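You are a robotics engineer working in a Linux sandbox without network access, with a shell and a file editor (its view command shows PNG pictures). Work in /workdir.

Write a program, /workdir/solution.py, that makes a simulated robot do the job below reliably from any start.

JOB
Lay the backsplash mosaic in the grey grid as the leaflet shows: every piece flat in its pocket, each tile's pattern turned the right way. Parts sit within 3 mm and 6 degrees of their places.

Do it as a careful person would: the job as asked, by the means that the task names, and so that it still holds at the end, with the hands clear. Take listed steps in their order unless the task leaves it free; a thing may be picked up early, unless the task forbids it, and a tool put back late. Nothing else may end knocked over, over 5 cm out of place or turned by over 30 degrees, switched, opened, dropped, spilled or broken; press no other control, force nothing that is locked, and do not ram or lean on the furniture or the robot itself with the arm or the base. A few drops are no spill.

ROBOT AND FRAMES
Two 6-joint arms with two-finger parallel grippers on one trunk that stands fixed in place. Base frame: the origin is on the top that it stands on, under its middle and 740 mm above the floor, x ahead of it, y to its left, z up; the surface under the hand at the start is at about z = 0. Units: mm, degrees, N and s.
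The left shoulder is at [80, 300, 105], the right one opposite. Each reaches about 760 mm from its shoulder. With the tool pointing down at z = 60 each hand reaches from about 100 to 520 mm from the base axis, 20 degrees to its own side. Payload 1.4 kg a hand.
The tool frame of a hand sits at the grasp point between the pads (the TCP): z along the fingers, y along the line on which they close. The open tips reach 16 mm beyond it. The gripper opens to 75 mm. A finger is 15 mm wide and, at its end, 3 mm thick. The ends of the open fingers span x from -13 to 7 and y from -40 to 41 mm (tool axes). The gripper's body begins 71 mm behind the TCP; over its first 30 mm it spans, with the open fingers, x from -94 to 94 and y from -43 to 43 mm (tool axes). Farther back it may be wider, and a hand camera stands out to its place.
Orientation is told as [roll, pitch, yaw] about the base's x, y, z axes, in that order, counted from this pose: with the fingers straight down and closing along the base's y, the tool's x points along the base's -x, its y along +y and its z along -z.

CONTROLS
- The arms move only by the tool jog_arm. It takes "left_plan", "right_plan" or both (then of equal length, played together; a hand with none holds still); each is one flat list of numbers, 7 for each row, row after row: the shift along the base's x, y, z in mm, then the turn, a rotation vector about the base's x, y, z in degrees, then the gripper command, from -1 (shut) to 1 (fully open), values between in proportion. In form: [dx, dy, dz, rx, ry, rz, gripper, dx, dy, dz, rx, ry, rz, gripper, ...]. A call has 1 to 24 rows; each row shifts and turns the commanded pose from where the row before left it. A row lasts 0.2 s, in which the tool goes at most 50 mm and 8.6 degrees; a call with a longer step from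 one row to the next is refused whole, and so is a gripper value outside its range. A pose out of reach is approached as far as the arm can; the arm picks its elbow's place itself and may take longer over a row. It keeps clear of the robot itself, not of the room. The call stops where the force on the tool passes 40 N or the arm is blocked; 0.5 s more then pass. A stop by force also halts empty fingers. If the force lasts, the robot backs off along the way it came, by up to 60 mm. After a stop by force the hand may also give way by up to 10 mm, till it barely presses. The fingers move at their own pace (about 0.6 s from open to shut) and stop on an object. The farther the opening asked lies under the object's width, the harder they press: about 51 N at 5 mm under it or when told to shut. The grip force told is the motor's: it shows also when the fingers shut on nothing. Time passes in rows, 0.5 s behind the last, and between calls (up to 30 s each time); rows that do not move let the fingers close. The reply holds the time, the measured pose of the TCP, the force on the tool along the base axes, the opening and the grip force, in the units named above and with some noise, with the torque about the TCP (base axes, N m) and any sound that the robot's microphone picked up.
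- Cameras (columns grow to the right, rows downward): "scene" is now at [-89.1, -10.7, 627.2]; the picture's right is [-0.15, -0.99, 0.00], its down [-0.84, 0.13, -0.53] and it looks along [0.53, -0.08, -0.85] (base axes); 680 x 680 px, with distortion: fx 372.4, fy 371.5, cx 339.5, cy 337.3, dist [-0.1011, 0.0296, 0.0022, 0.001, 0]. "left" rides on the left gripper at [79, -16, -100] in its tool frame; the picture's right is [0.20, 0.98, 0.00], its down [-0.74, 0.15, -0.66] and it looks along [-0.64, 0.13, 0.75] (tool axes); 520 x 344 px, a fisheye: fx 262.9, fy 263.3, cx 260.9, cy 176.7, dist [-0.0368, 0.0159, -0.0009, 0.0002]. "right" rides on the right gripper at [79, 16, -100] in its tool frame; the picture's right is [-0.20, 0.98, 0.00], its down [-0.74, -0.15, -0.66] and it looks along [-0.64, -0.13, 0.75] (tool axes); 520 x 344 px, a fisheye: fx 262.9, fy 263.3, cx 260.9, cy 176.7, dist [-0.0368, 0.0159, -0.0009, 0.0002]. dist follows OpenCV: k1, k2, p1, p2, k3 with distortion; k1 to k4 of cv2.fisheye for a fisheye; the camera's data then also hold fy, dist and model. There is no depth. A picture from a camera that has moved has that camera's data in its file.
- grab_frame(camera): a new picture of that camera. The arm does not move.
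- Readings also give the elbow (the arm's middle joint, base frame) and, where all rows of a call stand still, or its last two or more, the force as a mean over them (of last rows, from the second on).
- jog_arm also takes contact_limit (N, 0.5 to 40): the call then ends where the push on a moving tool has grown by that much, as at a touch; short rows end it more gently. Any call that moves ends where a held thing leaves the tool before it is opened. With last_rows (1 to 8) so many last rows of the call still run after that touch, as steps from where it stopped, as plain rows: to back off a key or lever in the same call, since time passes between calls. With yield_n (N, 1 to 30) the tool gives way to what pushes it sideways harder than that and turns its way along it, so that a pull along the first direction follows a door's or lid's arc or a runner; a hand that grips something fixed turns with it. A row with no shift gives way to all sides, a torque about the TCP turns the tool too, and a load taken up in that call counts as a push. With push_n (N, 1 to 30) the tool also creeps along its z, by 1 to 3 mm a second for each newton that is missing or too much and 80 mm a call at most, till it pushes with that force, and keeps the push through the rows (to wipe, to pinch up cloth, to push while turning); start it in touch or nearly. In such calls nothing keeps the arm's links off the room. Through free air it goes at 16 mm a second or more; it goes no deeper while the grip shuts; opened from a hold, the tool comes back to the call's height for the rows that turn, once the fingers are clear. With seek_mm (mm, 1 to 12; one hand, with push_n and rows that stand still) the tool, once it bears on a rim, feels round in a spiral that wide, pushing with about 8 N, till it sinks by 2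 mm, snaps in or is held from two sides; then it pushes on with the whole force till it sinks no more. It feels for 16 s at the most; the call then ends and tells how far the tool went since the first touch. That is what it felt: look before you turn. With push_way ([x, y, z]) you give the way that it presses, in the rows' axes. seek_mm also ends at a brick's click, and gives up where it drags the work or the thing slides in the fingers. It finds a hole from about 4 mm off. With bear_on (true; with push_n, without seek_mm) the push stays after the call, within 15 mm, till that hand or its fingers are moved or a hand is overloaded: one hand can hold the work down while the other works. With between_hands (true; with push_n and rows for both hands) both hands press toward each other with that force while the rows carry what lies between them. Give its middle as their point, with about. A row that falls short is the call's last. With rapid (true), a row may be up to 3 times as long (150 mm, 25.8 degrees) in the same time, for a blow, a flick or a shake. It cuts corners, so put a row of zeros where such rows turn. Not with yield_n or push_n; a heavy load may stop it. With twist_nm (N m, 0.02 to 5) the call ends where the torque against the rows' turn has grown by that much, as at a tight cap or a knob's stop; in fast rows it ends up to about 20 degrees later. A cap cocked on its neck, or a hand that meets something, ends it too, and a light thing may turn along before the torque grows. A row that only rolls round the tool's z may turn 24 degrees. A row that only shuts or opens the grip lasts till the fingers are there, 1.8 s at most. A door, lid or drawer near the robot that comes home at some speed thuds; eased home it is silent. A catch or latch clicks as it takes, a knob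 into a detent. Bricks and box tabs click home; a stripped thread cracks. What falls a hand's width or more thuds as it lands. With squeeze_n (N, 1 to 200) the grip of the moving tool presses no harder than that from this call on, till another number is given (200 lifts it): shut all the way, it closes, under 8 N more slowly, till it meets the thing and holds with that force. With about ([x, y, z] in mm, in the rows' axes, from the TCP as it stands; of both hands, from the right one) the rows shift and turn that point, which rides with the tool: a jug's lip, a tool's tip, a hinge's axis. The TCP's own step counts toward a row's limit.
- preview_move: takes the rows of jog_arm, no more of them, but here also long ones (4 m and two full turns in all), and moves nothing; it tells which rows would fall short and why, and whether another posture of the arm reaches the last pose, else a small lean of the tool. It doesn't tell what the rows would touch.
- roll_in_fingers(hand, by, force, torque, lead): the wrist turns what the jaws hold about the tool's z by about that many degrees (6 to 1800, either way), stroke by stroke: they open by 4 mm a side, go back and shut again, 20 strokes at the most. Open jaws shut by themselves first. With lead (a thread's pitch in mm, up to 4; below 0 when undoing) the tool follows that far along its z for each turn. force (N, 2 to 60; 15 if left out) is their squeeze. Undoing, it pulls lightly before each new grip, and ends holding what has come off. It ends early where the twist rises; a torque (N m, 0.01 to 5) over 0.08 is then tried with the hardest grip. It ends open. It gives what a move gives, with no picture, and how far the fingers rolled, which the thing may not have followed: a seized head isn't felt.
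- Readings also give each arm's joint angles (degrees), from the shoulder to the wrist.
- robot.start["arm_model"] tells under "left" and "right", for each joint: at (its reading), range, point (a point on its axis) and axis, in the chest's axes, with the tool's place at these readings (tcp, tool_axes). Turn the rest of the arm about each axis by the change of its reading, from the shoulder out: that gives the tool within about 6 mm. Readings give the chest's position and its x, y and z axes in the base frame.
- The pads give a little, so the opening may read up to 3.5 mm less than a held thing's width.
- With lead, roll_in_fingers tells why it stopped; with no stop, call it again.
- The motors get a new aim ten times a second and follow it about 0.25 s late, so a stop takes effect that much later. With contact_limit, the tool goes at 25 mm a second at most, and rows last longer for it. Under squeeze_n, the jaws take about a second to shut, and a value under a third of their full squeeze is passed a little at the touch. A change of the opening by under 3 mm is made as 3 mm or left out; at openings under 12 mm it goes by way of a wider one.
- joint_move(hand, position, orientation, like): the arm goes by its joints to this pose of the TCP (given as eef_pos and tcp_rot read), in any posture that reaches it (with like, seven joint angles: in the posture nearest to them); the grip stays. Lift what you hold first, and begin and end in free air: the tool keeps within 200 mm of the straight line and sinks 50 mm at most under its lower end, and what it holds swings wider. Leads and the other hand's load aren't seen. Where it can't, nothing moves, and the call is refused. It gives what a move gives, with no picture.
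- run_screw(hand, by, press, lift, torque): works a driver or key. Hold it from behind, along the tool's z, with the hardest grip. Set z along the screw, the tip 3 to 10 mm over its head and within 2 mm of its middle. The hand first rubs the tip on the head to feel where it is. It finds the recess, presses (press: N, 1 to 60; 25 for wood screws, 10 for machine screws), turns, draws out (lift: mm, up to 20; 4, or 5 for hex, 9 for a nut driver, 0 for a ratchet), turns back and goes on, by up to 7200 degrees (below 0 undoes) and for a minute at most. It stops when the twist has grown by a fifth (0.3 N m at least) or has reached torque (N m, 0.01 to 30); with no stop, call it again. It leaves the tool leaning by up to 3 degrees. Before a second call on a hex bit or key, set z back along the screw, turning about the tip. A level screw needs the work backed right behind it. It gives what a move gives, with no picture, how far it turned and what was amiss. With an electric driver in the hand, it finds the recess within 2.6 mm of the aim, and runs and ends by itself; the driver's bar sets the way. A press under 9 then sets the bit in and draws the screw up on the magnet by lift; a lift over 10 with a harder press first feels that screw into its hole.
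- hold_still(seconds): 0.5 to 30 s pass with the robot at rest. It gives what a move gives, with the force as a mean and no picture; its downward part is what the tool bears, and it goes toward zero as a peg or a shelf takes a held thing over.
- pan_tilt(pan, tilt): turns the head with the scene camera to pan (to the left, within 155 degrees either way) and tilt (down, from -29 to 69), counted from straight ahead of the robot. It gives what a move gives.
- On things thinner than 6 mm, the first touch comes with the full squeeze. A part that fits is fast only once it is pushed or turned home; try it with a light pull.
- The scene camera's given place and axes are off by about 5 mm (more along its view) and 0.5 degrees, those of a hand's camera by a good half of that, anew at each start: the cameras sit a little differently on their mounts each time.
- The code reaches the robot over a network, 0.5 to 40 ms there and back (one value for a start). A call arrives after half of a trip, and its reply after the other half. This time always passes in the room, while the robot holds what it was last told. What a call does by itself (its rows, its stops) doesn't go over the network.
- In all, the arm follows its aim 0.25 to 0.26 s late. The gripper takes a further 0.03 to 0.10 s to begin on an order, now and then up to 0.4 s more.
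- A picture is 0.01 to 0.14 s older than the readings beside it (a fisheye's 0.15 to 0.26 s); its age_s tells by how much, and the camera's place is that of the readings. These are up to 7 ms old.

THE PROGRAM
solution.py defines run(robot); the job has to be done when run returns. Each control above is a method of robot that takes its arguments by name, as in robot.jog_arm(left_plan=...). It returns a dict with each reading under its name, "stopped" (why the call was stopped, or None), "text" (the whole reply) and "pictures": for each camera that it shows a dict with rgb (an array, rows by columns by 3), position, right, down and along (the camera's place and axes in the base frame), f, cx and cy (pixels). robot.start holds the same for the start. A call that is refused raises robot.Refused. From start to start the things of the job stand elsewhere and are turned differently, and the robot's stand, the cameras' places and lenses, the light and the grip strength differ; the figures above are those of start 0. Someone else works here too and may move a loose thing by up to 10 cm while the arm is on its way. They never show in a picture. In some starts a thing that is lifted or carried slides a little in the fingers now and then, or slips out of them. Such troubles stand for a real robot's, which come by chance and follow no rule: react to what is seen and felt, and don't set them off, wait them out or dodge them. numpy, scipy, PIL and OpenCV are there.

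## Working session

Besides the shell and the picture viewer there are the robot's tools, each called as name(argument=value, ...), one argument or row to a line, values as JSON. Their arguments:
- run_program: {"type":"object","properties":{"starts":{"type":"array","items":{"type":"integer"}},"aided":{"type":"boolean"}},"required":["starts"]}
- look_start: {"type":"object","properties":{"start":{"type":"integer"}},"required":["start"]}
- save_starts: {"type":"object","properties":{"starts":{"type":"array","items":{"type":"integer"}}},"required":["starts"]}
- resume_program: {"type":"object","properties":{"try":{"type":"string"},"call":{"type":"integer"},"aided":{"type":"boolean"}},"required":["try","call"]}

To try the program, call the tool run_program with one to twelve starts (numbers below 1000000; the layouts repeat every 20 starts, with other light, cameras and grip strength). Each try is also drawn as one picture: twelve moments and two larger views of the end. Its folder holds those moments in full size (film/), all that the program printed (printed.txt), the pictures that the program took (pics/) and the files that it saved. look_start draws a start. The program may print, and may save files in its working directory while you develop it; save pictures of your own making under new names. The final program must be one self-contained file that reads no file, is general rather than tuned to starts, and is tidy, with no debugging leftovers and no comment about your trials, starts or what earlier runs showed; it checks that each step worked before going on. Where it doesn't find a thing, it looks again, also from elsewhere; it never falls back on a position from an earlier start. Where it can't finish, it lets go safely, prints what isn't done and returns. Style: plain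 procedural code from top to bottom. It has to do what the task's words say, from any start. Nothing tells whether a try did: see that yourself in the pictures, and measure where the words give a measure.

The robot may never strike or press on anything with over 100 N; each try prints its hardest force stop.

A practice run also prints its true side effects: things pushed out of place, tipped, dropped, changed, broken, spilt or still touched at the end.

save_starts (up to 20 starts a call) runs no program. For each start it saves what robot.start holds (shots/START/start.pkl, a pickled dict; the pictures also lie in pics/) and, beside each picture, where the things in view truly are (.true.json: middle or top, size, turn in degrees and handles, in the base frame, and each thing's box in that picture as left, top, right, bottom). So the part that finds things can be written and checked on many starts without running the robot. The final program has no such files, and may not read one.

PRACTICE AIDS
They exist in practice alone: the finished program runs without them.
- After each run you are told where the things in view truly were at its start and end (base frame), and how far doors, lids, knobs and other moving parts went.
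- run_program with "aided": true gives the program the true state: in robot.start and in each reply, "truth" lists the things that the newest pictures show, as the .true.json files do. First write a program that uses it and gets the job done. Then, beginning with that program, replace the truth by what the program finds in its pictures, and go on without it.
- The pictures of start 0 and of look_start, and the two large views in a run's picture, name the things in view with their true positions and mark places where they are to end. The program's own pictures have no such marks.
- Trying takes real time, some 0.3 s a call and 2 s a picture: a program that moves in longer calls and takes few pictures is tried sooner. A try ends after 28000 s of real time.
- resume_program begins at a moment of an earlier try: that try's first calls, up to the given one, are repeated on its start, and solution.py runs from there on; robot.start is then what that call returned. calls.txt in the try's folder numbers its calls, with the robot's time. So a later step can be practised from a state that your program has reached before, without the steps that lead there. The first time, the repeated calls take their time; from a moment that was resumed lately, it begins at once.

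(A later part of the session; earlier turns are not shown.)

```bash
cd /workdir; cat src/c_arm.py
```

```text
# ---------------------------------------------------------------- the arms

def make_arm(start, name):
    """An arm's state. Its errors are: 7 links by 6, sag and slack of 6 joints, and 6 that hold only locally."""
    model, chest = start['arm_model'][name], np.array(start['chest position'])
    home = pose_with_axes(chest + model['tcp'], model['tool_axes'])
    axes = unit(np.array(model['axis'])[JOINTS])
    sigmas = np.r_[8, 8, 8, 1.5, 1.5, 1.5, np.tile([2, 2, 2, 1.5, 1.5, 1.5], 6), [1] * 6, [0.06] * 6, [0] * 6]
    arm = dict(name=name, side=1 if name == 'left' else -1, home=home, axes=axes,
               points=np.vstack([chest + np.array(model['point'])[JOINTS], home[:3, 3]]),
               at=np.array(model['at'])[JOINTS], limits=np.array(model['range'])[JOINTS],
               senses=np.sign([axes[0, 2], -axes[5] @ home[:3, 2]]), covariance=spread(*sigmas),
               play=np.zeros(6), bias=np.zeros(6), opening=OPEN, held=None, mount=None, parked=False, ready=False)
    arm['limits'][2, 0] += 12
    set_errors(arm, np.r_[np.zeros(48), [0.08] * 6, np.zeros(6)])
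    take_readings(arm, start)
    arm['aim'], arm['q_seen'], arm['command'] = arm['q'], arm['q'], chain(arm, arm['q'])[0]
    return arm


def set_errors(arm, errors):
    links = errors[:42].reshape(7, 6) + np.outer(np.arange(7) == 6, errors[54:])
    arm['errors'], arm['links'] = errors, [motion_about(p, e) for p, e in zip(arm['points'], links)]


def chain(arm, q, links=(np.eye(4),) * 7):
    """The tool's pose at these joint angles, and how it changes with the joints and with the links' errors."""
    turns = Rotation.from_rotvec(arm['axes'] * np.radians(q - arm['at'])[:, None]).as_matrix()
    joints = np.tile(np.eye(4), (6, 1, 1))
    joints[:, :3, :3] = turns
    joints[:, :3, 3] = arm['points'][:6] - np.einsum('kij,kj->ki', turns, arm['points'][:6])
    frames = [links[0]]
    for joint, link in zip(joints, links[1:]):
        frames.append(frames[-1] @ joint @ link)
    pose, frames = frames[-1] @ arm['home'], np.array(frames)
    axes = frames[:, :3, :3].transpose(0, 2, 1)
    levers = pose[:3, 3] - np.einsum('kij,kj->ki', frames[:, :3, :3], arm['points']) - frames[:, :3, 3]
    by_links = np.zeros((7, 6, 6))
    by_links[:, :3, :3] = by_links[:, 3:, 3:] = axes
    by_links[:, 3:, :3] = np.radians(np.cross(axes, levers[:, None]))
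    by_joints = np.einsum('kij,ki->jk', by_links[:6, 3:], arm['axes'])
    return pose, by_joints, by_links.reshape(42, 6).T


def true_chain(arm, q, play=np.zeros(6)):
    """Like chain, for the arm as calibrated; the last part is how the pose changes with all the errors."""
    load, errors = chain(arm, q)[1][2] / 5, arm['errors']
    pose, by_joints, by_links = chain(arm, q + errors[42:48] * load - errors[48:54] * play, arm['links'])
    return pose, by_joints, np.c_[by_links, by_joints * load, -by_joints * play, by_links[:, 36:]]


def tool_pose(arm):
    return true_chain(arm, arm['q'], arm['play'])[0]


def solve(arm, goal, q=None, model=true_chain):
    """The joint angles for a pose of the tool, or None."""
    if q is None:
        x, y = goal[:2, 3] - arm['points'][0, :2]
        bearing = np.degrees(np.arctan2(y, x))
        roll = wrapped(np.degrees(np.arctan2(-goal[0, 1], goal[1, 1])) - bearing)
        q = np.array([bearing * arm['senses'][0], 25, 80, 70, 90, roll * arm['senses'][1]])
    for _ in range(15):
        pose, by_joints, _ = model(arm, q)
        error = difference(goal, pose)
        if np.abs(error).max() < 0.01:
            return q
        step = np.linalg.solve(by_joints.T @ by_joints + 1e-4 * np.eye(6), by_joints.T @ error)
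        q = q + step * min(1, 25 / np.abs(step).max())
    return None


def take_readings(arm, reply):
    """Note where the arm stands. The pose is told more finely than the joint angles, so they are taken from it."""
    name = arm['name']
    pose = pose_of(reply[name + '_eef_pos'])
    pose[:3, :3] = Rotation.from_euler('xyz', reply[name + '_tcp_rot'], degrees=True).as_matrix() @ DOWN
    coarse = np.array(reply[name + '_joint angles'])[JOINTS]
    fine = solve(arm, pose, coarse, chain)
    arm['q'], arm['gap'] = coarse if fine is None else fine, reply[name + '_finger_gap']


def rows_through(arm, aims):
    """The plan of a jog through these joint angles, and the pose that it leaves commanded.

    The robot rounds each row, so the rows are rounded here and the rest is carried over.
    """
    command, rows = arm['command'], []
    for q in aims:
        row = difference(chain(arm, q)[0], command).round(1)
        command = motion_about(command[:3, 3], row) @ command
        rows += [*map(float, row), float(2 * arm['opening'] / OPEN - 1)]
    return {arm['name'] + '_plan': rows}, command


def jog(job, arm, aims, rest):
    """Command these joint angles and rest for some rows. False if the arm was stopped or fell short."""
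    steps = [arm['aim']]
    for q in aims:
        row = difference(chain(arm, q)[0], chain(arm, steps[-1])[0])
        count = int(max(np.linalg.norm(row[:3]) / 30, np.linalg.norm(row[3:]) / 7)) + 1
        steps += list(np.linspace(steps[-1], q, count + 1)[1:])
    steps += [steps[-1]] * rest
    for first in range(1, len(steps), 24):
        part, before = steps[first:first + 24], arm['q']
        plan, command = rows_through(arm, part)
        try:
            reply = job['robot'].jog_arm(**plan)
        except job['robot'].Refused:
            print('   REFUSED', plan)  # DEBUG
            return False
        take_readings(arm, reply)
        # A call that ends early leaves the arm commanded to where it stands.
        ended = reply['stopped'] or 'out of reach' in reply['text']
        arrived = not ended and np.abs(part[-1] - arm['q']).max() < 5
        note_jog(arm, before, part, reply, arrived)  # DEBUG
        # The slack in each joint lies to the side that the joint last came from.
        for q in part if arrived else ():
            follower = np.clip(before, q - 1.5 * LAG, q + 1.5 * LAG)
            arm['play'], before = np.clip(arm['play'] + (follower - before) / 0.1, -1, 1), follower
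        arm['play'] = np.clip(arm['play'] + (arm['q'] - before) / 0.3, -1, 1)
        arm['aim'], arm['command'] = (arm['q'], chain(arm, arm['q'])[0]) if ended else (part[-1], command)
        arm['parked'] = False
        if not arrived:
            break
    if arm['held']:
        arm['held']['pose'] = tool_pose(arm) @ inverse(arm['held']['grip'])
    return arrived


def anchor(job, arm):
    """Command the present aim outright. Jogs only add up, and each one that ends early leaves a little doubt."""
    pose = chain(arm, arm['aim'])[0]
    turn = Rotation.from_matrix(pose[:3, :3] @ DOWN).as_euler('xyz', degrees=True)
    try:
        reply = job['robot'].joint_move(hand=arm['name'], position=pose[:3, 3].tolist(), orientation=turn.tolist(),
                                        like=np.insert(arm['aim'], 2, 0).tolist())
    except job['robot'].Refused:
        print('   ANCHOR REFUSED')  # DEBUG
        return
    take_readings(arm, reply)
    arm['command'] = pose


def corners_of(kind):
    """A piece's four lower corners, in its own frame."""
    return np.array([(i / 2, j / 2, -1) for i in (-1, 1) for j in (-1, 1)]) * SIZE[kind]


def intrusion(job, tool, gap):
    """How far the hand reaches into the room that is kept free before the leaflet and beside it."""
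    if len(job['things']) < 2:
        return -np.inf
    depths = []
    for points, before, beside in ((filled(HAND_CORNERS, 7), 8, 14), (np.vstack(finger_hulls(gap)), 4, 4)):
        _, y, z = apply(inverse(job['things'][1]['pose']) @ tool, points).T
        depths.append(np.minimum(before - z, np.maximum(beside + LEAFLET[1] - np.abs(y), -40 - z)).max())
    return max(depths)


def strain(job, arm, tool, gap):
    """How awkward a pose of the tool is for the arm: infinite if it is out of reach or too near the leaflet."""
    if np.linalg.norm(tool[:2, 3] - arm['points'][0, :2]) > 620 or apply(tool, HAND_CORNERS)[:, 2].min() < 40:
        return np.inf
    crowding = intrusion(job, tool, gap)
    q = solve(arm, tool) if crowding < 6 else None
    if q is None:
        return np.inf
    room = np.minimum(q - arm['limits'][:, 0], arm['limits'][:, 1] - q)
    if room.min() < 3:
        return np.inf
    # With the elbow sharply bent, the hand comes near the arm's foot.
    nearness = np.maximum([q[2] - 132, crowding + 12, crowding], 0) @ (0.5, 0.3, 3)
    return np.sum((np.array([10, 10, 30, 6, 10, 10]) / room) ** 2) + nearness


def clear_of_leaflet(job, arm, poses):
    """These poses drawn back from the leaflet, with more at either end so that the hand backs away before it swings."""
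    points, held = np.vstack([HAND_CORNERS, *finger_hulls(arm['opening'])]), arm['held']
    if held:
        points = np.vstack([points, apply(inverse(held['grip']), corners_of(held['kind']))])
    to_leaflet = inverse(job['things'][1]['pose'])
    needed = np.clip([28 - 1.2 * apply(to_leaflet @ pose, points)[:, 2].min() for pose in poses], 0, 120)
    rows = np.arange(len(poses))
    backs = (needed - 8 * np.abs(rows - rows[:, None])).max(1)
    steps = [(poses[0], back) for back in np.arange(0, backs[0], 10)] + list(zip(poses, backs))
    steps += [(poses[-1], back) for back in np.arange(0, backs[-1], 8)[::-1]]
    return [pose_of((-back, 0, 0)) @ pose for pose, back in steps]


def route(job, arm, goal):
    """Joint angles, row by row, that swing the tool round the arm's foot to the goal; None if there are none."""
    here, end, foot = tool_pose(arm), solve(arm, goal), np.r_[arm['points'][0, :2], 0]
    if end is None:
        return None
    swing = (end - arm['q'])[[0, 5]] @ arm['senses']
    rest = difference(pose_of(turn=(0, 0, -swing)) @ goal, here)[3:]
    polar = [np.array([np.arctan2(y, x), np.hypot(x, y), z]) for x, y, z in (here[:3, 3] - foot, goal[:3, 3] - foot)]
    span = max(np.linalg.norm(goal[:3, 3] - here[:3, 3]) / 20, (here[2, 3] - goal[2, 3]) / 8,
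               (abs(swing) + np.linalg.norm(rest)) / 5.5)
    poses, path = [], [arm['q']]
    for share in np.linspace(0, 1, int(span + 2.7)):
        share -= 0.07 * np.sin(2 * np.pi * share)
        angle, radius, height = polar[0] + share * (polar[1] - polar[0])
        pose = pose_of(turn=(0, 0, share * swing)) @ pose_of(turn=share * rest) @ here
        pose[:3, 3] = foot + (radius * np.cos(angle), radius * np.sin(angle), height)
        poses.append(pose)
    wide_move = np.linalg.norm((goal - here)[:2, 3]) > 30 or abs(swing) > 10
    if job['things'] and wide_move and min(here[2, 3], goal[2, 3]) > 58:
        poses = clear_of_leaflet(job, arm, poses)
    for pose in poses[1:-1]:
        q = solve(arm, pose, path[-1])
        path.append(path[-1] + (end - path[-1]) / (len(poses) - len(path)) if q is None else q)
    return list(np.clip(path[1:] + [end], arm['limits'][:, 0] + 1, arm['limits'][:, 1] - 1))


def move(job, arm, goal, opening=None, rest=0):
    """Take the tool to a pose, to within a millimetre or two."""
    arm['opening'] = arm['opening'] if opening is None else opening
    path = route(job, arm, goal)
    if path is None:
        return False
    last_leg = path[-1] - ([arm['q']] * 3 + path)[-4]
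    lead = arm['bias'] * 0.5 + np.clip(last_leg / 0.3, -1, 1) * LAG
    return jog(job, arm, [q + lead for q in path], rest)


def settle(job, arm, goal, within):
    """Come down onto a pose close by; False if something is in the way.

    The joints always come from the same side, so that friction always costs the same.
    """
    q = solve(arm, goal, arm['q'])
    if q is None:
        return False
    by_joints = chain(arm, q)[1]
    up = np.linalg.solve(by_joints, (0, 0, 4, 0, 0, 0))
    way = -np.sign(up)
    # The foot and the wrist come from opposite sides, so that the tool hardly strays sideways.
    way[[0, 4, 5]] = 1, -np.sign(by_joints[:3, 0] @ by_joints[:3, 4]), 1
    back = -way * np.maximum(np.abs(up), 2.5 * LAG + 0.25)
    high = 0
    for attempt in range(10):
        aim = q + way * (LAG + arm['errors'][48:54]) + arm['bias']
        if not jog(job, arm, [aim + share * back for share in (1, 1, 0.6, 0.25, 0)], 2):
            return False
        arm['play'] = way
        error = difference(goal, tool_pose(arm))
        note_settle(arm, q, way, error)  # DEBUG
        high = high + 1 if error[2] < -2 else 0
        if high > 1 or error[2] < -3.5 or np.linalg.norm(error[:2]) > 4:
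            jog(job, arm, [aim + back], 1)
            return False
        step = np.clip(np.linalg.solve(by_joints, error), -0.4, 0.4)
        arm['bias'] = np.clip(arm['bias'] + (0.5 if attempt else 0.4) * step, -1, 1)
        if np.abs(error / (1, 1, 1.8, 1.2, 1.2, 0.9)).max() < within * (1 + 0.08 * attempt):
            break
    return True


def set_fingers(job, arm, opening):
    arm['opening'] = opening
    return jog(job, arm, [arm['aim']], 2)


def pointing_down(place, yaw, lean=0):
    """A pose of the tool. With a positive lean the fingers point ahead, to the camera's side."""
    pose = level_pose(place, yaw) @ pose_of(turn=(0, lean, 0))
    pose[:3, :3] = pose[:3, :3] @ DOWN
    return pose


def rise(job, arm, height):
    """Lift the tool straight up to at least this height."""
    here = tool_pose(arm)
    return here[2, 3] > height - 3 or move(job, arm, raised(here, height - here[2, 3]))


def park(job, arm):
    """Swing the arm out to its own side, clear of the work and of the head's view."""
    yaw = 110 * arm['side']
    place = apply(level_pose(arm['points'][0] * (1, 1, 0), yaw), (300, 0, 170))
    for height in (100, 140):
        if not arm['parked']:
            rise(job, arm, height)
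            arm['parked'] = move(job, arm, pointing_down(place, yaw, -20), OPEN)


def make_room(job, arm):
    for other in job['arms']:
        if other is not arm:
            park(job, other)


def take_picture(job, camera):
    reply = job['robot'].grab_frame(camera=camera)
    view = view_of(reply['pictures'][camera])
    view['truth'] = job['truth'] = reply.get('truth')  # DEBUG
    job['shots'] = view['number'] = job.get('shots', 0) + 1  # DEBUG
    return view


def landmarks(job):
    """The indices of the grid and of the pieces that lie in it."""
    return [i for i, thing in enumerate(job['things']) if i == 0 or thing.get('pocket')]


def look(job, arm):
    """A picture of the hand's camera, after which the arm's calibration is renewed on what shows of the grid."""
    view = take_picture(job, arm['name'])
    mask_hand(view, arm['mount'], arm['gap'])
    view['located'] = recalibrate(job, arm, view, 0.65) or recalibrate(job, arm, view, 0.7, 3)
    if arm['held']:
        arm['held']['pose'] = tool_pose(arm) @ inverse(arm['held']['grip'])
    return view


def recalibrate(job, arm, view, needed, doubt=0):
    """One step of a Kalman filter on the arm's errors. Sets the view's pose; False if the grid wasn't made out."""
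    kept = np.r_[np.ones(54), [0.9 * np.exp(-np.abs(arm['q'] - arm['q_seen']).max() / 8)] * 6]
    set_errors(arm, arm['errors'] * kept)
    local = np.r_[np.zeros(54), [0.7] * 3, [0.15] * 3]
    arm['covariance'] = arm['covariance'] * np.outer(kept, kept) + spread(*local * np.sqrt(1 - kept ** 2))
    arm['q_seen'], covariance = arm['q'], arm['covariance'] + spread(*2 * doubt * local)
    pose, _, by_errors = true_chain(arm, arm['q'], arm['play'])
    view['pose'], expected = pose @ arm['mount'], by_errors @ covariance @ by_errors.T
    sigma = np.sqrt(np.diag(expected))
    reaches = [r for r in (40, 28, 18, 10) if r < 4 * sigma[:3].max() + 8 * sigma[3:].max()] + [6, 3, 2]
    best = None
    for x, y in ((0, 0), (1, 1), (1, -1), (-1, 1), (-1, -1)):
        start = 1.3 * sigma * (x, y, 0, 0, 0, 0)
        fit = align_things([view], job['things'], landmarks(job), pose[:3, 3], expected, reaches, start)
        if fit and fit['count'] > 70 and (not best or fit['share'] > best['share']):
            best = fit
        if not fit or fit['share'] > 0.85 or len(reaches) == 3:
            break
    note('grid', view, best or fit, job, arm)  # DEBUG
    if not best or best['share'] < needed:
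        return False
    gain = covariance @ by_errors.T @ np.linalg.inv(expected)
    arm['covariance'] = covariance - gain @ (expected - best['covariance']) @ gain.T
    for _ in range(3):
        set_errors(arm, arm['errors'] + gain @ difference(inverse(best['motion']) @ pose, tool_pose(arm)))
    view['pose'] = tool_pose(arm) @ arm['mount']
    return True


def tour(job, arm, count):
    """Take the hand to so many places from which its camera sees the grid, and halt at each."""
    grid, side = job['things'][0]['pose'], arm['side']
    stations = ((0, 20, 115, 0, -10), (-30, 70, 90, -45, -5), (20, 90, 95, -90, -15), (50, 40, 85, 10, -15),
                (-50, 0, 80, -20, 0), (-10, 60, 100, 40, -5), (0, 100, 110, -60, -20), (-40, 100, 100, 0, -10))
    make_room(job, arm)
    rise(job, arm, 75)
    for x, y, z, yaw, lean in stations:
        place = apply(grid, (x, side * y, 0)) * (1, 1, 0) + (0, 0, z)
        poses = [pointing_down(place + (0, side * out, 0), side * yaw, lean) for out in range(0, 151, 30)]
        poses = [pose for pose in poses if strain(job, arm, pose, OPEN) < 12]
        if poses and count and move(job, arm, poses[0], OPEN, 3):
            count -= 1
            yield


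def calibrate(job, arm):
    """Look at the grid from several sides; find the camera's place on the hand and the arm's errors."""
    shots = [(take_picture(job, arm['name']), arm['q'], arm['play']) for _ in tour(job, arm, 6)]
    if len(shots) < 3:
        return False
    view, q, _ = shots[0]
    nominal = inverse(chain(arm, q)[0]) @ view['pose']
    steady = dict(view, image=np.median([shot[0]['image'] for shot in shots], axis=0))
    mounts = (find_mount(picture, nominal) for picture in [steady] + [shot[0] for shot in shots])
    arm['mount'] = next((mount for mount in mounts if mount is not None), nominal)
    # A view that was matched wrongly makes the others fail, so each is tried as the first.
    trials = []
    for first in range(len(shots)):
        trial, left = dict(arm), shots[first:] + shots[:first]
        for shot in left * 2:
            view, trial['q'], trial['play'] = shot
            mask_hand(view, arm['mount'], OPEN)
            if any(shot is other for other in left) and recalibrate(job, trial, view, 0.8):
                left = [other for other in left if other is not shot]
        trials.append((len(left), first, trial))
        if not left:
            break
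    unmatched, _, trial = min(trials)
    arm.update(trial, q=arm['q'], play=arm['play'])
    print('calibrated', arm['name'], [t[0] for t in trials], len(shots), difference(arm['mount'], nominal))  # DEBUG
    return len(shots) - unmatched >= 3
```

```bash
cd /workdir; sed -n 1,340p src/d_job.py
```

```text
# ---------------------------------------------------------------- finding the things

def pieces(job):
    return job['things'][2:]


def upright(kind):
    return 'corner' if kind in CORNERS else kind


def loose(job, kind=None):
    return [piece for piece in pieces(job) if not piece['pocket'] and kind in (None, upright(piece['kind']))]


def others(job, piece):
    return [thing for thing in job['things'] if thing is not piece]


def missing(job, kind):
    return sum(p['kind'] == kind for p in job['pockets']) - sum(upright(p['kind']) == kind for p in pieces(job))


def give_up_on(job, piece):
    """Forget a piece that isn't where it seemed to be, and distrust that place."""
    job['doubts'].append((upright(piece['kind']), piece['pose'][:2, 3]))
    job['things'] = others(job, piece)


def footprint(kind):
    return (np.mgrid[-0.4:0.5:0.2, -0.4:0.5:0.2, -1:0].reshape(3, -1).T * SIZE[kind])


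def overlap(a, b):
    """The larger of the shares by which two pieces cover each other, seen from above."""
    def covered(one, other):
        points = apply(inverse(other['pose']) @ one['pose'], footprint(one['kind']))
        return np.mean((np.abs(points[:, :2]) < np.array(SIZE[other['kind']][:2]) / 2 + 3).all(1))

    return max(covered(a, b), covered(b, a))


def in_grid(job, piece):
    points = apply(inverse(job['things'][0]['pose']) @ piece['pose'], footprint(piece['kind']))
    return (np.abs(points[:, :2]) < GRID_OUTSIDE).all(1).any()


def ready_arms(job):
    return [arm for arm in job['arms'] if arm['ready']]


def head_views(job):
    """Pictures of the head's camera: first as it stood at the start, then turned to either side."""
    make_room(job, None)
    pan, tilt = job['robot'].start['head pan, tilt']
    for turn in (0, -25, 25):
        job['robot'].pan_tilt(pan=pan + turn, tilt=tilt)
        job['robot'].hold_still(seconds=0.5)
        view = take_picture(job, 'scene')
        if job['things']:
            fit = align_things([view], job['things'], landmarks(job), view['pose'][:3, 3],
                               spread(6, 6, 6, 0.6, 0.6, 0.6), (8, 5, 3, 2))
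            note('head', view, fit, job)  # DEBUG
            if fit and fit['share'] > 0.6:
                view['pose'] = inverse(fit['motion']) @ view['pose']
        yield view


def hand_views(job):
    """Pictures of the hands' cameras from all over the board."""
    for arm in ready_arms(job):
        make_room(job, arm)
        rise(job, arm, 120)
        for x, y in ((-90, 450), (90, 450), (90, 250), (-90, 250), (-90, 50), (90, 50)):
            place = apply(job['things'][0]['pose'], (x, y * arm['side'], 120 - FLOOR))
            poses = [pointing_down(place, yaw, -20) for yaw in range(-90, 91, 30)]
            pose = min(poses, key=lambda pose: strain(job, arm, pose, OPEN))
            if strain(job, arm, pose, OPEN) < 12 and move(job, arm, pose, OPEN, 2):
                yield look(job, arm)


def find_grid(job):
    """Find the grid and the leaflet that leans behind it."""
    for view in head_views(job):
        for score, pose in search(view, 'grid', np.array([300, 0, FLOOR]), 300)[:1]:
            fit = align_things([view], [dict(kind='grid', pose=pose)], [0], pose[:3, 3],
                               spread(8, 8, 8, 0.3, 0.3, 3), (5, 3, 2, 2))
            if score < 0.6 or not fit or fit['share'] < 0.6:
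                continue
            # The camera's place is least sure along its view; the grid's known height settles it.
            seen, along = fit['motion'] @ pose, view['pose'][:3, 2]
            grid = level_pose(seen[:3, 3] + along * (FLOOR - seen[2, 3]) / along[2], yaw_of(seen))
            view['pose'], leaflets = grid @ inverse(seen) @ view['pose'], []
            for y in range(-120, 121, 40):
                foot = grid @ pose_of((BOARD_OUTSIDE[0] + 15, y, -FLOOR), (0, -LEAFLET_TILT, 0))
                guess = foot @ pose_of((LEAFLET[0], 0, 0))
                fit = align_things([view], [dict(kind='leaflet', pose=guess)], [0], guess[:3, 3],
                                   spread(20, 30, 0.1, 0.1, 0.1, 2), (14, 8, 4, 3, 2))
                leaflets += [(fit['share'], fit['motion'] @ guess)] if fit else []
            share, leaflet = max(leaflets, key=lambda match: match[0], default=(0, None))
            print('grid', grid[:3, 3], yaw_of(grid), 'leaflet', share, apply(inverse(grid) @ leaflet, (-150, 0, 0)))  # DEBUG
            if share > 0.3:
                job['things'] = [dict(kind='grid', pose=grid), dict(kind='leaflet', pose=leaflet)]
                return True
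    return False


def collect(job, view):
    """Add those of the missing pieces that show in this picture."""
    grid, leaflet = job['things'][:2]
    eye, found = view['pose'][:3, 3], []
    for kind in (kind for kind in SIZE if missing(job, kind)):
        top = (BOARD if kind == 'corner' else STAND) + SIZE[kind][2] - FLOOR
        for centre in ((x, y, top) for x in (-150, 30, 210) for y in range(-450, 451, 180)):
            for score, pose in search(view, kind, apply(grid['pose'], centre), 92):
                place = apply(inverse(grid['pose']), pose[:3, 3])
                doubts = sum(k == kind and np.linalg.norm(p - pose[:2, 3]) < 20 for k, p in job['doubts'])
                doubts += trace(eye, unit(pose[None, :3, 3] - eye), [leaflet])[0][0] == 0
                doubts += np.max(np.abs(place[:2]) - BOARD_OUTSIDE) > 40
                if kind == 'corner' and np.max(np.abs(place[:2]) - BOARD_OUTSIDE) > 2:
                    pose[:3, 3] += (pose[:3, 3] - eye) * BOARD / (eye[2] - pose[2, 3])
                found.append((score - 0.1 * doubts, dict(kind=kind, pose=pose, pocket=None, tried=[], examined=False)))
    for score, piece in sorted(found, key=lambda match: -match[0]):
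        clash = any(overlap(piece, p) > (0.3 if not p['pocket'] or COLOUR[p['kind']] == COLOUR[piece['kind']] else 0.9)
                    for p in pieces(job))
        if score > 0.55 and missing(job, piece['kind']) and not clash:
            job['things'].append(piece)
            print('  survey', piece['kind'], round(score, 2), piece['pose'][:2, 3].round(), round(yaw_of(piece['pose'])))  # DEBUG


def survey(job, kinds):
    """Look for the missing pieces of these kinds: with the head's camera, then with those of the hands."""
    for views in (head_views, hand_views):
        for view in views(job):
            collect(job, view)
            if not any(missing(job, kind) for kind in kinds):
                return


def refine(views, things, kind, pose, covariance, reaches):
    """Align a piece among these things from this pose on. Gives its pose and the share of its edges that were found."""
    fit = align_things(views, things + [dict(kind=kind, pose=pose)], [len(things)], pose[:3, 3], covariance, reaches)
    note(kind, views, fit, dict(things=things), start=pose)  # DEBUG
    return (fit['motion'] @ pose, fit['share']) if fit else (pose, 0)


def put_on_ground(view, things, kind, pose, height):
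    """A piece's distance is the least sure part of its pose: if it lies about level on something, that settles it.

    In doubt, it is still at the height at which it was last seen.
    """
    eye, choices = view['pose'][:3, 3], []
    for level in (0, BOARD, FLOOR) + (() if kind in CORNERS else (STAND,)):
        lift = level + SIZE[kind][2] - pose[2, 3]
        flat = level_pose(pose[:3, 3] + (pose[:3, 3] - eye) * lift / (pose[2, 3] - eye[2]), yaw_of(pose))
        under = np.median(heights_under(apply(flat, footprint(kind)), things))
        if abs(under - (BOARD if level == STAND else level)) < 1:
            choices.append((abs(lift) + 0.4 * abs(flat[2, 3] - height), abs(lift), level, flat))
    _, lift, _, flat = min(choices, default=(0, np.inf, 0, None))
    if lift > (3 if kind in TILES else 7) or tilt_of(pose) > (3 if kind in TILES else 6):
        return pose, 0
    return refine([view], things, kind, flat, spread(2, 2, 0.7 if kind in TILES else 0.2, 0.3, 0.3, 2), (3, 2, 2))


def candidates_in(job, view, piece):
    """The likeliest level poses of a piece in a picture of the hand, at or near where it was last seen."""
    kind, place = piece['kind'], piece['pose'][:3, 3]
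    twins = [p for p in others(job, piece) if COLOUR[p['kind']] == COLOUR[kind]]
    matches = [(score - 0.001 * np.linalg.norm(pose[:3, 3] - place), pose) for score, pose in search(view, kind, place, 115)
               if all(overlap(dict(piece, pose=pose), twin) < 0.7 for twin in twins)]
    return sorted(matches, key=lambda match: -match[0])[:3]


def mistaken(job, views, piece):
    """Whether the pictures show that what was taken for a strip of one length is something else."""
    if piece['kind'] not in STRIPS or in_grid(job, piece):
        return False
    print('   faults', [strip_faults(view, piece['kind'], piece['pose']) for view in views])  # DEBUG
    return np.mean([strip_faults(view, piece['kind'], piece['pose']) >= 1 for view in views]) > 0.5


def locate(job, view, piece):
    """Find a piece that lies level in a picture of the hand."""
    kind, things = piece['kind'], others(job, piece)
    for score, guess in candidates_in(job, view, piece):
        free, free_share = refine([view], things, kind, guess, spread(6, 6, 6, 1.5, 1.5, 8), (10, 6, 4, 3, 2, 2))
        pose, share = put_on_ground(view, things, kind, free, piece['pose'][2, 3])
        print('   locate', kind, round(score, 2), round(free_share, 2), difference(free, piece['pose']), free[2, 3].round(1), round(share, 2), pose[2, 3].round(1))  # DEBUG
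        if (score > 0.4 and share > max(0.6, free_share - 0.15) and score + share > 1.25
                and not mistaken(job, [view], dict(piece, pose=pose))):
            piece['pose'] = turned_towards(pose, piece['pose'], SYMMETRY[kind])
            return True
    return False


def look_round(job, arm, place):
    """Pictures of a place from up to three sides."""
    here, stations = tool_pose(arm), []
    for turn in (0, 50, -50, 100, -100, 150, -150):
        yaw = np.degrees(np.arctan2(-here[0, 1], here[1, 1])) + turn
        poses = [(back / 10 + abs(lean) / 10, pointing_down(np.r_[place[0] - back, place[1], max(66, place[2] + 34)], yaw, lean))
                 for back in (0, 40) for lean in (0, -15, 15, -30, 30) if len(stations) < 3]
        cost, pose = min(((cost + strain(job, arm, pose, OPEN), pose) for cost, pose in poses
                          if intrusion(job, pose, OPEN) < -8), key=lambda option: option[0], default=(np.inf, None))
        stations += [(turn, pose)] if cost < 18 else []
    if stations:
        make_room(job, arm)
        rise(job, arm, 64)
    return [look(job, arm) for _, pose in sorted(stations) if move(job, arm, pose, OPEN, 2)]


def best_fit(views, things, kind, pose):
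    """Fit a piece that may lie anyhow near this pose. Gives the share of its edges that were found, its kind and pose."""
    shapes = [(kind, 0, 0)]
    if kind in CORNERS:
        shapes += [(other, turn, 0.05) for other, turn in (('corner', 0), ('toppled', 0), ('toppled', 90))
                   if (other, turn) != (kind, 0)]
    changes = np.diag([4, 4, 7, 14, 14, 20 if kind in CORNERS else 6])
    fits = []
    for change in np.vstack([np.zeros(6), changes, -changes]):
        for shape, turn, doubt in shapes:
            guess = pose @ pose_of(change[:3], change[3:]) @ level_pose((0, 0, 0), turn)
            fitted, share = refine(views, things, shape, guess, spread(4, 4, 4, 7, 7, 6), (7, 5, 3, 2, 2))
            fits.append((share - doubt, shape, fitted))
        if max(fit[0] for fit in fits) > 0.85:
            break
    return max(fits, key=lambda fit: fit[0])


def examine(job, piece):
    """Look at a piece from several sides and find how it lies. It is forgotten if it isn't found there or nearby."""
    things = others(job, piece)
    for arm in sorted(ready_arms(job), key=lambda arm: np.linalg.norm((tool_pose(arm) - piece['pose'])[:3, 3])):
        for _ in range(2):
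            views = look_round(job, arm, piece['pose'][:3, 3])
            if len(views) < 2:
                break
            share, kind, pose = best_fit(views, things, piece['kind'], piece['pose'])
            matches = [match for view in views for match in candidates_in(job, view, piece)[:1]] if share < 0.75 else []
            for score, guess in sorted(matches, key=lambda match: -match[0]):
                if share < 0.75 and score > 0.4:
                    share, kind, pose = max((share, kind, pose), best_fit(views, things, piece['kind'], guess), key=lambda fit: fit[0])
            moved = np.linalg.norm((pose - piece['pose'])[:2, 3])
            print('   examine', kind, round(share, 2), difference(pose, piece['pose']), pose[:3, 3], round(tilt_of(pose), 1), [v['number'] for v in views], [v['located'] for v in views])  # DEBUG
            piece.update(kind=kind, pose=pose, examined=True)
            if moved < 30:
                if share > 0.6 and not mistaken(job, views, piece):
                    return True
                break
    give_up_on(job, piece)
    return False


# ---------------------------------------------------------------- choosing piece, arm and grip

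def wide(kind):
    """The opening at which the fingers leave a piece in full view."""
    return 62 if kind in CORNERS else OPEN


def grip_of(kind, yaw, lean):
    """The tool's pose in a piece's frame. The tips take only its top, and a strip so that an end lies under the camera."""
    depth = (4.0 if kind in TILES else 7.5) - 3.2 * abs(np.sin(np.radians(lean)))
    along = 60 - SIZE[kind][0] / 2 if kind in STRIPS else 0
    return pointing_down(apply(level_pose((0, 0, -depth), yaw), (along, 0, 0)), yaw, lean) @ pose_of(-np.array(TIP))


def tool_on(piece, grip):
    """The tool's pose for a grip. It doesn't follow the sideways tilt of a narrow piece, which the pads will right."""
    tool = piece['pose'] @ grip
    roll = 0 if piece['kind'] in TILES else np.degrees(np.arcsin(tool[2, 1]))
    return motion_about(apply(tool, TIP), np.r_[0, 0, 0, roll * unit(np.cross((0, 0, 1), tool[:3, 1]))]) @ tool


def finger_room(tool, least, most, things):
    """The least height of the fingers above these things while they move between two openings."""
    points = [(x, side * (gap / 2 + out), z) for side in (-1, 1) for gap in np.linspace(least, most, 4)
              for back, thick, z in ((-8, 4.5, 16), (-15, 6, 6)) for x in np.linspace(back, 7, 5) for out in (1, thick)]
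    points = apply(tool, points)
    return np.min(points[:, 2] - heights_under(points, things))


def approach(job, piece, grip):
    """How the fingers get at a piece between its neighbours: the cost, the opening and the tool's pose."""
    width, things, tool = SIZE[piece['kind']][1], others(job, piece), tool_on(piece, grip)
    options = []
    for air in (14, 8, 4):
        lift = max(0, 0.5 - finger_room(tool, width, width + air + 2, things))
        cost = 0.5 * (14 - air) + 2 * lift if lift < (1.5 if piece['kind'] in TILES else 4.6) else np.inf
        options.append((cost, width + air, raised(tool, lift)))
    return min(options, key=lambda option: option[0])


def release_height(job, piece, tool):
    """How far above this pose the tool has to stay for its fingers to open clear of the neighbours."""
    width = SIZE[piece['kind']][1]
    return max(0, 1 - finger_room(tool, width, width + 8, others(job, piece)))


def grip_costs(job, thing, picking):
    """The cost of each grip (arm, lean, yaw) on a loose piece, or on one at the place where it is let go."""
    kind, costs = thing['kind'], {}
    for yaw, lean in product((0, 90, 180, 270), (0, -7, 7, -14, 14, -22, 22, -30, 30)):
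        if SYMMETRY[kind] == 180 and yaw % 180:
            continue
        grip = grip_of(kind, yaw, lean)
        extra, _, tool = approach(job, thing, grip)
        if not picking:
            tool = thing['pose'] @ grip
            extra = 0.3 * release_height(job, thing, tool)
        for arm in ready_arms(job):
            cost = extra + (lean / 10) ** 2
            for height, gap in ((0, SIZE[kind][1] + 14), (14, wide(kind)), (HOVER, wide(kind))):
                cost += 0.7 * strain(job, arm, raised(tool, height), gap) if cost < np.inf else 0
            if cost < np.inf:
                costs[arm['name'], lean, yaw] = cost
    return costs


def make_plan(job, cost, piece, key, **goal):
    """A plan to take a piece with a grip (arm, lean, yaw). What has been tried before is less promising."""
    name, lean, yaw = key
    return dict(goal, cost=cost + 3 * len(piece['tried']) + 6 * piece['tried'].count((name, yaw)), piece=piece,
                tag=(name, lean, yaw, round(float(cost), 1)),  # DEBUG
                key=(name, yaw), grip=grip_of(piece['kind'], yaw, lean),
                arm=next(arm for arm in job['arms'] if arm['name'] == name))


def direct_plans(job, pocket):
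    """Ways to fill a pocket, best first, with the piece that suits it when all of its kind are shared out."""
    kind = pocket['kind']
    candidates = [piece for piece in loose(job) if piece['kind'] == kind]
    pockets = [pocket] + [p for p in job['pockets'] if p['kind'] == kind and not p['piece'] and p is not pocket]
    picks = [grip_costs(job, piece, True) for piece in candidates]
    drops = [grip_costs(job, p, False) for p in pockets]

    def pairings(pick, drop):
        return [(a + b, key, end[2] - key[2]) for (key, a), (end, b) in product(pick.items(), drop.items())
                if key[:2] == end[:2] and (end[2] - key[2]) % SYMMETRY[kind] == 0]

    table = [[pairings(pick, drop) for pick in picks] for drop in drops]
```

```bash
cd /workdir; sed -n 341,700p src/d_job.py
```

```text
    costs = np.array([[min(min(ways)[0], 200) if ways else 300 for ways in row] for row in table])
    plans = []
    for index, piece in enumerate(candidates):
        rest = np.delete(costs[1:], index, axis=1)
        for cost, key, turn in table[0][index]:
            target = pocket['pose'] @ level_pose((0, 0, 0), turn)
            plans.append(make_plan(job, cost + rest[linear_sum_assignment(rest)].sum(), piece, key,
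                                   target=target, end=target @ grip_of(kind, key[2], key[1])))
    return sorted(plans, key=lambda plan: plan['cost'])


def relay_plans(job, piece):
    """Ways to set a piece down where one of its size has lain, best first.

    A toppled piece is taken with the hand leaning one way and let go with it leaning the other, so that it tips upright.
    """
    kind, picks, plans = upright(piece['kind']), grip_costs(job, piece, True), []
    spots = [dict(kind=kind, pose=spot['pose']) for spot in job['spots'] if SIZE[spot['kind']] == SIZE[kind]]
    spots = [spot for spot in spots if not any(overlap(spot, p) for p in others(job, piece)[2:])]
    for spot in sorted(spots, key=lambda spot: np.linalg.norm((spot['pose'] - piece['pose'])[:2, 3]))[:4]:
        for (key, a), ((name, lean, yaw), b) in product(picks.items(), grip_costs(job, spot, False).items()):
            if key[0] == name and (key[1] == lean if kind == piece['kind'] else abs(key[1] - lean) == 60):
                plans.append(make_plan(job, a + b, piece, key, target=None, spot=spot['pose'],
                                       end=spot['pose'] @ grip_of(kind, yaw, lean)))
    return sorted(plans, key=lambda plan: plan['cost'])


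def allowed(job, plan):
    """Ask the robot whether it can stand at the plan's poses without meeting itself."""
    arm = plan['arm']
    make_room(job, arm)
    for pose in (approach(job, plan['piece'], plan['grip'])[2], plan['end']):
        above, down = solve(arm, raised(pose, HOVER)), solve(arm, pose)
        keys = list(np.linspace(arm['aim'], above, 13)[1:]) + [down]
        try:
            text = job['robot'].preview_move(**rows_through(arm, keys)[0])['text']
        except job['robot'].Refused:
            return False
        if 'fall short' in text:
            print('   preview', plan['tag'], text[:200])  # DEBUG
            return False
    return True


def choose_plan(job, pocket):
    """The best thing to do next for a pocket, or None. Pieces that lie in the grid or on others are taken first."""
    def in_the_way(piece):
        return in_grid(job, piece) or any(overlap(piece, p) > 0.1 for p in loose(job) if p is not piece)

    candidates = [piece for piece in loose(job) if overlap(piece, pocket) > 0.1]
    candidates = candidates or list(filter(in_the_way, loose(job, pocket['kind']))) or loose(job, pocket['kind'])
    plans = [plan for plan in direct_plans(job, pocket) if any(plan['piece'] is piece for piece in candidates)]
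    for piece in [None] + candidates:
        for plan in (relay_plans(job, piece) if piece else plans)[:20]:
            if allowed(job, plan):
                return plan
    return None


# ---------------------------------------------------------------- handling a piece

def holds(arm, piece):
    return -3.8 < arm['gap'] - SIZE[piece['kind']][1] < 1


def standing_on(piece, tool, level):
    """This pose of the tool, raised or lowered so that its load comes down to this level."""
    return raised(tool, level - apply(tool @ inverse(piece['grip']), corners_of(piece['kind']))[:, 2].min())


def vantage(job, arm, kind, tool, height):
    """A pose above a grip from which the camera, which sits off to one side, sees both sides of the piece alike."""
    aside, half = arm['mount'][1, 3], SIZE[kind][1] / 2 - 8
    pose = raised(tool, height) @ pose_of((0, np.clip(aside, -half, half) - aside, 0))
    return pose if strain(job, arm, pose, wide(kind)) < strain(job, arm, raised(tool, height), wide(kind)) + 6 else raised(tool, height)


def pick(job, arm, piece, grip):
    """Take a piece and lift it. False if it wasn't where it was thought to be, or didn't come along."""
    kind, was, things = piece['kind'], piece['pose'], others(job, piece)
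    tool = tool_on(piece, grip)
    rise(job, arm, CARRY + 25)
    anchor(job, arm)
    if not move(job, arm, vantage(job, arm, kind, tool, max(HOVER, CARRY + 30 - tool[2, 3])), wide(kind), 1):
        return False
    if not piece['examined'] and not locate(job, look(job, arm), piece):
        return False
    change = difference(piece['pose'], was)
    cost, _, tool = approach(job, piece, grip)
    if np.linalg.norm(change[:2]) > 25 or abs(change[5]) > 25 or cost + strain(job, arm, tool, SIZE[kind][1] + 14) == np.inf:
        return False
    height = 14 + max(0, -finger_room(tool, SIZE[kind][1], wide(kind) + 24, things) - 9)
    if not move(job, arm, vantage(job, arm, kind, tool, height), rest=2):
        return False
    doubt = 0.3 if piece['examined'] and in_grid(job, piece) else 1
    pose, share = refine([look(job, arm)], things, kind, piece['pose'], doubt ** 2 * spread(2, 2, 1 if kind in TILES else 0.2, 0.5, 0.5, 2), (6 * doubt + 0.5, 3, 2, 2))
    print('   close', round(share, 2), difference(pose, piece['pose']), pose[:3, 3], round(tilt_of(pose), 1))  # DEBUG
    if share < 0.5:
        return False
    piece['pose'] = pose
    cost, opening, tool = approach(job, piece, grip)
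    if cost == np.inf or not (move(job, arm, raised(tool, 13), opening) and settle(job, arm, tool, 0.6)):
        return False
    set_fingers(job, arm, 0)
    if not holds(arm, piece):
        print('   empty', arm['gap'])  # DEBUG
        set_fingers(job, arm, opening)
        return False
    if not piece['tried'] and not piece['examined']:
        job['spots'].append(dict(kind=kind, pose=level_pose(pose[:3, 3], yaw_of(pose))))
    # The pads centre and square the piece; along them it stays as it lay.
    off = difference(inverse(tool_pose(arm)) @ pose, inverse(grip))
    in_hand = motion_about(inverse(grip)[:3, 3], off * (1, 0, 1, 0, 1, 0)) @ inverse(grip)
    arm['held'], piece['grip'], piece['taken'], piece['source'] = piece, inverse(in_hand), inverse(in_hand), pose
    return move(job, arm, standing_on(piece, tool_pose(arm), max(CARRY, pose[2, 3] + 3)))


def see_in_hand(job, arm, view, anew=False):
    """Measure how the held piece sits between the fingers. False if it is gone or can't be made out.

    Anew, it is also looked for where it would be after sliding.
    """
    piece, tool = arm['held'], tool_pose(arm)
    if not holds(arm, piece):
        return False
    axes, was = np.kron(np.eye(2), tool[:3, :3]), inverse(piece['taken'])

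    def fit(slide, sigmas, reaches):
        guess = tool @ motion_about(np.array(TIP), np.array([slide[0], 0, slide[1], 0, slide[2], 0])) @ was
        return refine([view], others(job, piece), piece['kind'], guess, axes @ sigmas @ axes.T, reaches)

    depth = (1.2 if anew else 0.6) if piece['kind'] in TILES else 0.2
    pose, share = fit((0, 0, 0), spread(1.5, 0.3, depth, 0.5, 1, 0.3), (6, 4, 2, 2))
    print('   hand', anew, round(share, 2), difference(inverse(tool) @ pose, was), 'gap', arm['gap'])  # DEBUG
    if anew and share < 0.75 and piece['kind'] not in CORNERS:
        fits = [fit(slide, spread(3, 0.3, 2, 0.5, 6, 0.3), (8, 6, 4, 2, 2)) for slide in product((0, -6, 6), (0, 4), (0, -12, 12))]
        pose, share = max(fits + [(pose, share + 0.15)], key=lambda fitted: fitted[1])
        print('   slid?', round(share, 2), difference(inverse(tool) @ pose, was))  # DEBUG
    # A share of nought means that no edge stands out against this background, which tells nothing new.
    if share > 0.55:
        piece['pose'], piece['grip'] = pose, inverse(pose) @ tool
        piece['taken'] = piece['grip'] if anew else piece['taken']
    return share > 0.55 or share == 0


def miss_of(kind, pose, target):
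    """How far a piece's lower corners lie from their places in the pocket: along it, across it and above it."""
    return apply(inverse(target) @ turned_towards(pose, target, SYMMETRY[kind]), corners_of(kind)) - corners_of(kind)


def play_used(kind, pose, target):
    """The share of the pocket's play that a piece at this pose takes up."""
    play = (1.4, 1.4) if kind in TILES else (1.4, 2.2) if kind in STRIPS else (2.2, 2.2)
    return np.max(np.abs(miss_of(kind, pose, target)[:, :2]) / play)


def lower(job, arm, target):
    """Bring the held piece down to just over its pocket, steering by the camera. False if that couldn't be done."""
    piece = arm['held']
    kind = piece['kind']
    if not (move(job, arm, raised(target @ piece['grip'], max(15, SIZE[kind][2] + 2)), rest=2) and see_in_hand(job, arm, look(job, arm))):
        return False
    for attempt in range(6):
        height = max(5, release_height(job, piece, target @ piece['grip']))
        if not settle(job, arm, raised(target @ piece['grip'], height), 0.45 if kind in TILES else 0.55):
            return False
        view = look(job, arm)
        if not (see_in_hand(job, arm, view) and view['located']):
            return False
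        miss = miss_of(kind, piece['pose'], target); print('   servo', miss[:, :2].mean(0), np.abs(miss[:, :2]).max(0), miss[:, 2], round(height, 1))  # DEBUG
        if play_used(kind, piece['pose'], target) < 0.5 + 0.07 * attempt:
            return True
        # Down here, between its neighbours, a piece has no room for a large correction.
        if np.abs(miss_of(kind, piece['pose'], target)[:, :2]).max() > 3:
            return False
    return False


def let_go(job, arm, air):
    piece, arm['held'] = arm['held'], None
    set_fingers(job, arm, SIZE[piece['kind']][1] + air)


def place(job, arm, target):
    """Carry the held piece over its pocket, lower it and let go. False if that couldn't be done."""
    piece = arm['held']
    true_target, target = target, target @ pose_of(OFFSETS.pop(0)) if OFFSETS else target  # DEBUG
    for attempt in range(3):
        rise(job, arm, standing_on(piece, tool_pose(arm), CARRY)[2, 3])
        if attempt:
            anchor(job, arm)
        if not (holds(arm, piece) and move(job, arm, standing_on(piece, target @ piece['grip'], CARRY), rest=2)):
            return False
        seen = see_in_hand(job, arm, look(job, arm), True)
        if seen and strain(job, arm, target @ piece['grip'], arm['gap']) < np.inf and lower(job, arm, target):
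            let_go(job, arm, 4)
            piece['pose'] = target
            piece['pose'] = true_target  # DEBUG
            return True
    return False


def set_down(job, arm, tool, spot):
    """Set the held piece down with this pose of the tool, on the ground that a piece at the spot stands on."""
    piece = arm['held']
    ground = apply(spot, corners_of(upright(piece['kind'])))[:, 2].min()
    for pose, level in ((tool_pose(arm), CARRY), (tool, CARRY), (tool, ground + 8), (tool, ground + 1)):
        if not (holds(arm, piece) and move(job, arm, standing_on(piece, pose, level), rest=1)):
            break
    if holds(arm, piece):
        let_go(job, arm, 8)
        piece.update(kind=upright(piece['kind']), pose=spot @ level_pose((0, 0, 0), yaw_of(inverse(spot) @ piece['pose'])))


def carry_out(job, plan):
    """Move a piece as planned. However that goes, the hand ends empty, and the piece's pose is the best guess."""
    arm, piece = plan['arm'], plan['piece']
    picked = pick(job, arm, piece, plan['grip'])
    picked = picked and drop_test(job, arm, plan)  # DEBUG
    if picked and plan['target'] is None:
        set_down(job, arm, plan['end'], plan['spot'])
    elif picked:
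        place(job, arm, plan['target'])
    if arm['held'] and holds(arm, piece):
        print('   PUT BACK')  # DEBUG
        set_down(job, arm, piece['source'] @ piece['grip'], piece['source'])
    if arm['held']:
        print('   FALLEN', piece['pose'][:3, 3], arm['gap'])  # DEBUG
        arm['held'] = None
        piece['pose'] = level_pose(np.r_[piece['pose'][:2, 3], STAND + SIZE[piece['kind']][2]], yaw_of(piece['pose']))
    piece['tried'].append(plan['key'])


def lies_in(piece, pocket):
    """Whether a piece lies flat in a pocket, turned the right way."""
    kind = pocket['kind']
    miss = miss_of(kind, piece['pose'], pocket['pose']); print('   SEAT', piece['kind'], round(play_used(kind, piece['pose'], pocket['pose']), 2), miss[:, :2].mean(0), miss[:, 2])  # DEBUG
    return (piece['kind'] == kind and play_used(kind, piece['pose'], pocket['pose']) < 1.6
            and np.abs(miss_of(kind, piece['pose'], pocket['pose'])[:, 2]).max() < 1.8)


def rub_home(job, plan, radius):
    """Press the fingertips on a tile that rides on a rib, and slide it in circles until it drops in."""
    arm, grip, target = plan['arm'], plan['grip'], plan['target']
    touch = target @ pose_of(-apply(grip, TIP) * (0, 0, 1) + (0, 0, 6.5 * np.hypot(grip[2, 0], grip[2, 1]))) @ grip
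    off = (plan['piece']['pose'] - target)[:3, 3]
    make_room(job, arm)
    if not (move(job, arm, raised(touch, 30), 22) and move(job, arm, raised(pose_of(off) @ touch, 7), rest=2)):
        return
    first = np.arctan2(-off[1], -off[0])
    shifts = [off + (0, 0, 2), off, off - (0, 0, 2), (0, 0, off[2] - 2)]
    shifts += [(size * np.cos(first + angle), size * np.sin(first + angle), z) for angle, size, z in zip(
        np.linspace(0, 4 * np.pi, 17), radius * np.minimum(np.linspace(2, 0, 17), 1), np.linspace(off[2] - 2, -1.5, 17))]
    aims = [solve(arm, pose_of(shift) @ touch, arm['q']) for shift in shifts]
    if all(aim is not None for aim in aims):
        jog(job, arm, [aim + 0.5 * arm['bias'] for aim in aims], 1)
        print('   rubbed', difference(tool_pose(arm), touch), arm['force'])  # DEBUG


def fill(job, pocket):
    """One attempt to fill a pocket."""
    kind = pocket['kind']
    if missing(job, kind):
        survey(job, [kind])
    plan = choose_plan(job, pocket)
    if plan:
        print(pocket['name'], plan['tag'], 'relay' * (plan['target'] is None), plan['piece']['pose'][:2, 3].round(), 't', job['time'], '#', job['shots'])  # DEBUG
        carry_out(job, plan)
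        pocket['plan'] = pocket['plan'] if plan['target'] is None else plan
    else:
        print('NO PLAN', pocket['name'])  # DEBUG
    for piece in [plan['piece']] if plan else loose(job, kind):
        for radius in (5, 6.5, 8, None):
            if not examine(job, piece):
                break
            if lies_in(piece, pocket):
                flat = level_pose(np.r_[piece['pose'][:2, 3], pocket['pose'][2, 3]], yaw_of(piece['pose']))
                piece['pose'], piece['pocket'], pocket['piece'] = flat, pocket, piece
                return
            if not (radius and kind in TILES and pocket['plan'] and play_used(kind, piece['pose'], pocket['pose']) < 6):
                break
            rub_home(job, dict(pocket['plan'], piece=piece), radius)


def verify(job):
    """Look the mosaic over, and strike off the pieces that don't lie in their pockets after all."""
    views = [look(job, arm) for arm in ready_arms(job) for _ in tour(job, arm, 3)]
    for pocket in (pocket for pocket in job['pockets'] if pocket['piece']):
        piece = pocket['piece']
        pose, share = refine(views, others(job, piece), piece['kind'], piece['pose'], spread(2, 2, 2, 3, 3, 3), (4, 3, 2, 2))
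        print('verify', pocket['name'], round(share, 2))  # DEBUG
        if share < 0.7 or not lies_in(dict(piece, pose=pose), pocket):
            piece['pocket'] = pocket['piece'] = None
            if examine(job, piece) and lies_in(piece, pocket):
                piece['pocket'], pocket['piece'] = pocket, piece


def run(robot):
    job = dict(robot=robot, arms=[make_arm(robot.start, name) for name in ('left', 'right')],
               things=[], doubts=[], spots=[])
    begin_notes(job)  # DEBUG
    if not find_grid(job):
        print('Not done: the grid was not found.')
        return
    grid = job['things'][0]['pose']
    job['pockets'] = [dict(kind=kind, name=f'{kind} piece at ({x}, {y})', piece=None, plan=None,
                           pose=grid @ level_pose((x, y, SIZE[kind][2]), yaw))
                      for step in STEPS for kind, x, y, yaw in step]
    survey(job, SIZE)
    setup_test(job)  # DEBUG
    for arm in job['arms']:
        arm['ready'] = calibrate(job, arm) or calibrate(job, arm)
    for _ in range(2):
        for pocket in job['pockets']:
            if SKIP([p is pocket for p in job['pockets']].index(True)): continue  # DEBUG
            for _ in range(7):
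                if _ >= ATTEMPTS: break  # DEBUG
                if not pocket['piece']:
                    fill(job, pocket)
        verify(job)
        if all(pocket['piece'] for pocket in job['pockets']):
            break
        if all(p['piece'] or SKIP(i) for i, p in enumerate(job['pockets'])): break  # DEBUG
    make_room(job, None)
    for pocket in job['pockets']:
        if not pocket['piece']:
            print(f"Not done: the {pocket['name']} of the grid isn't laid.")
```

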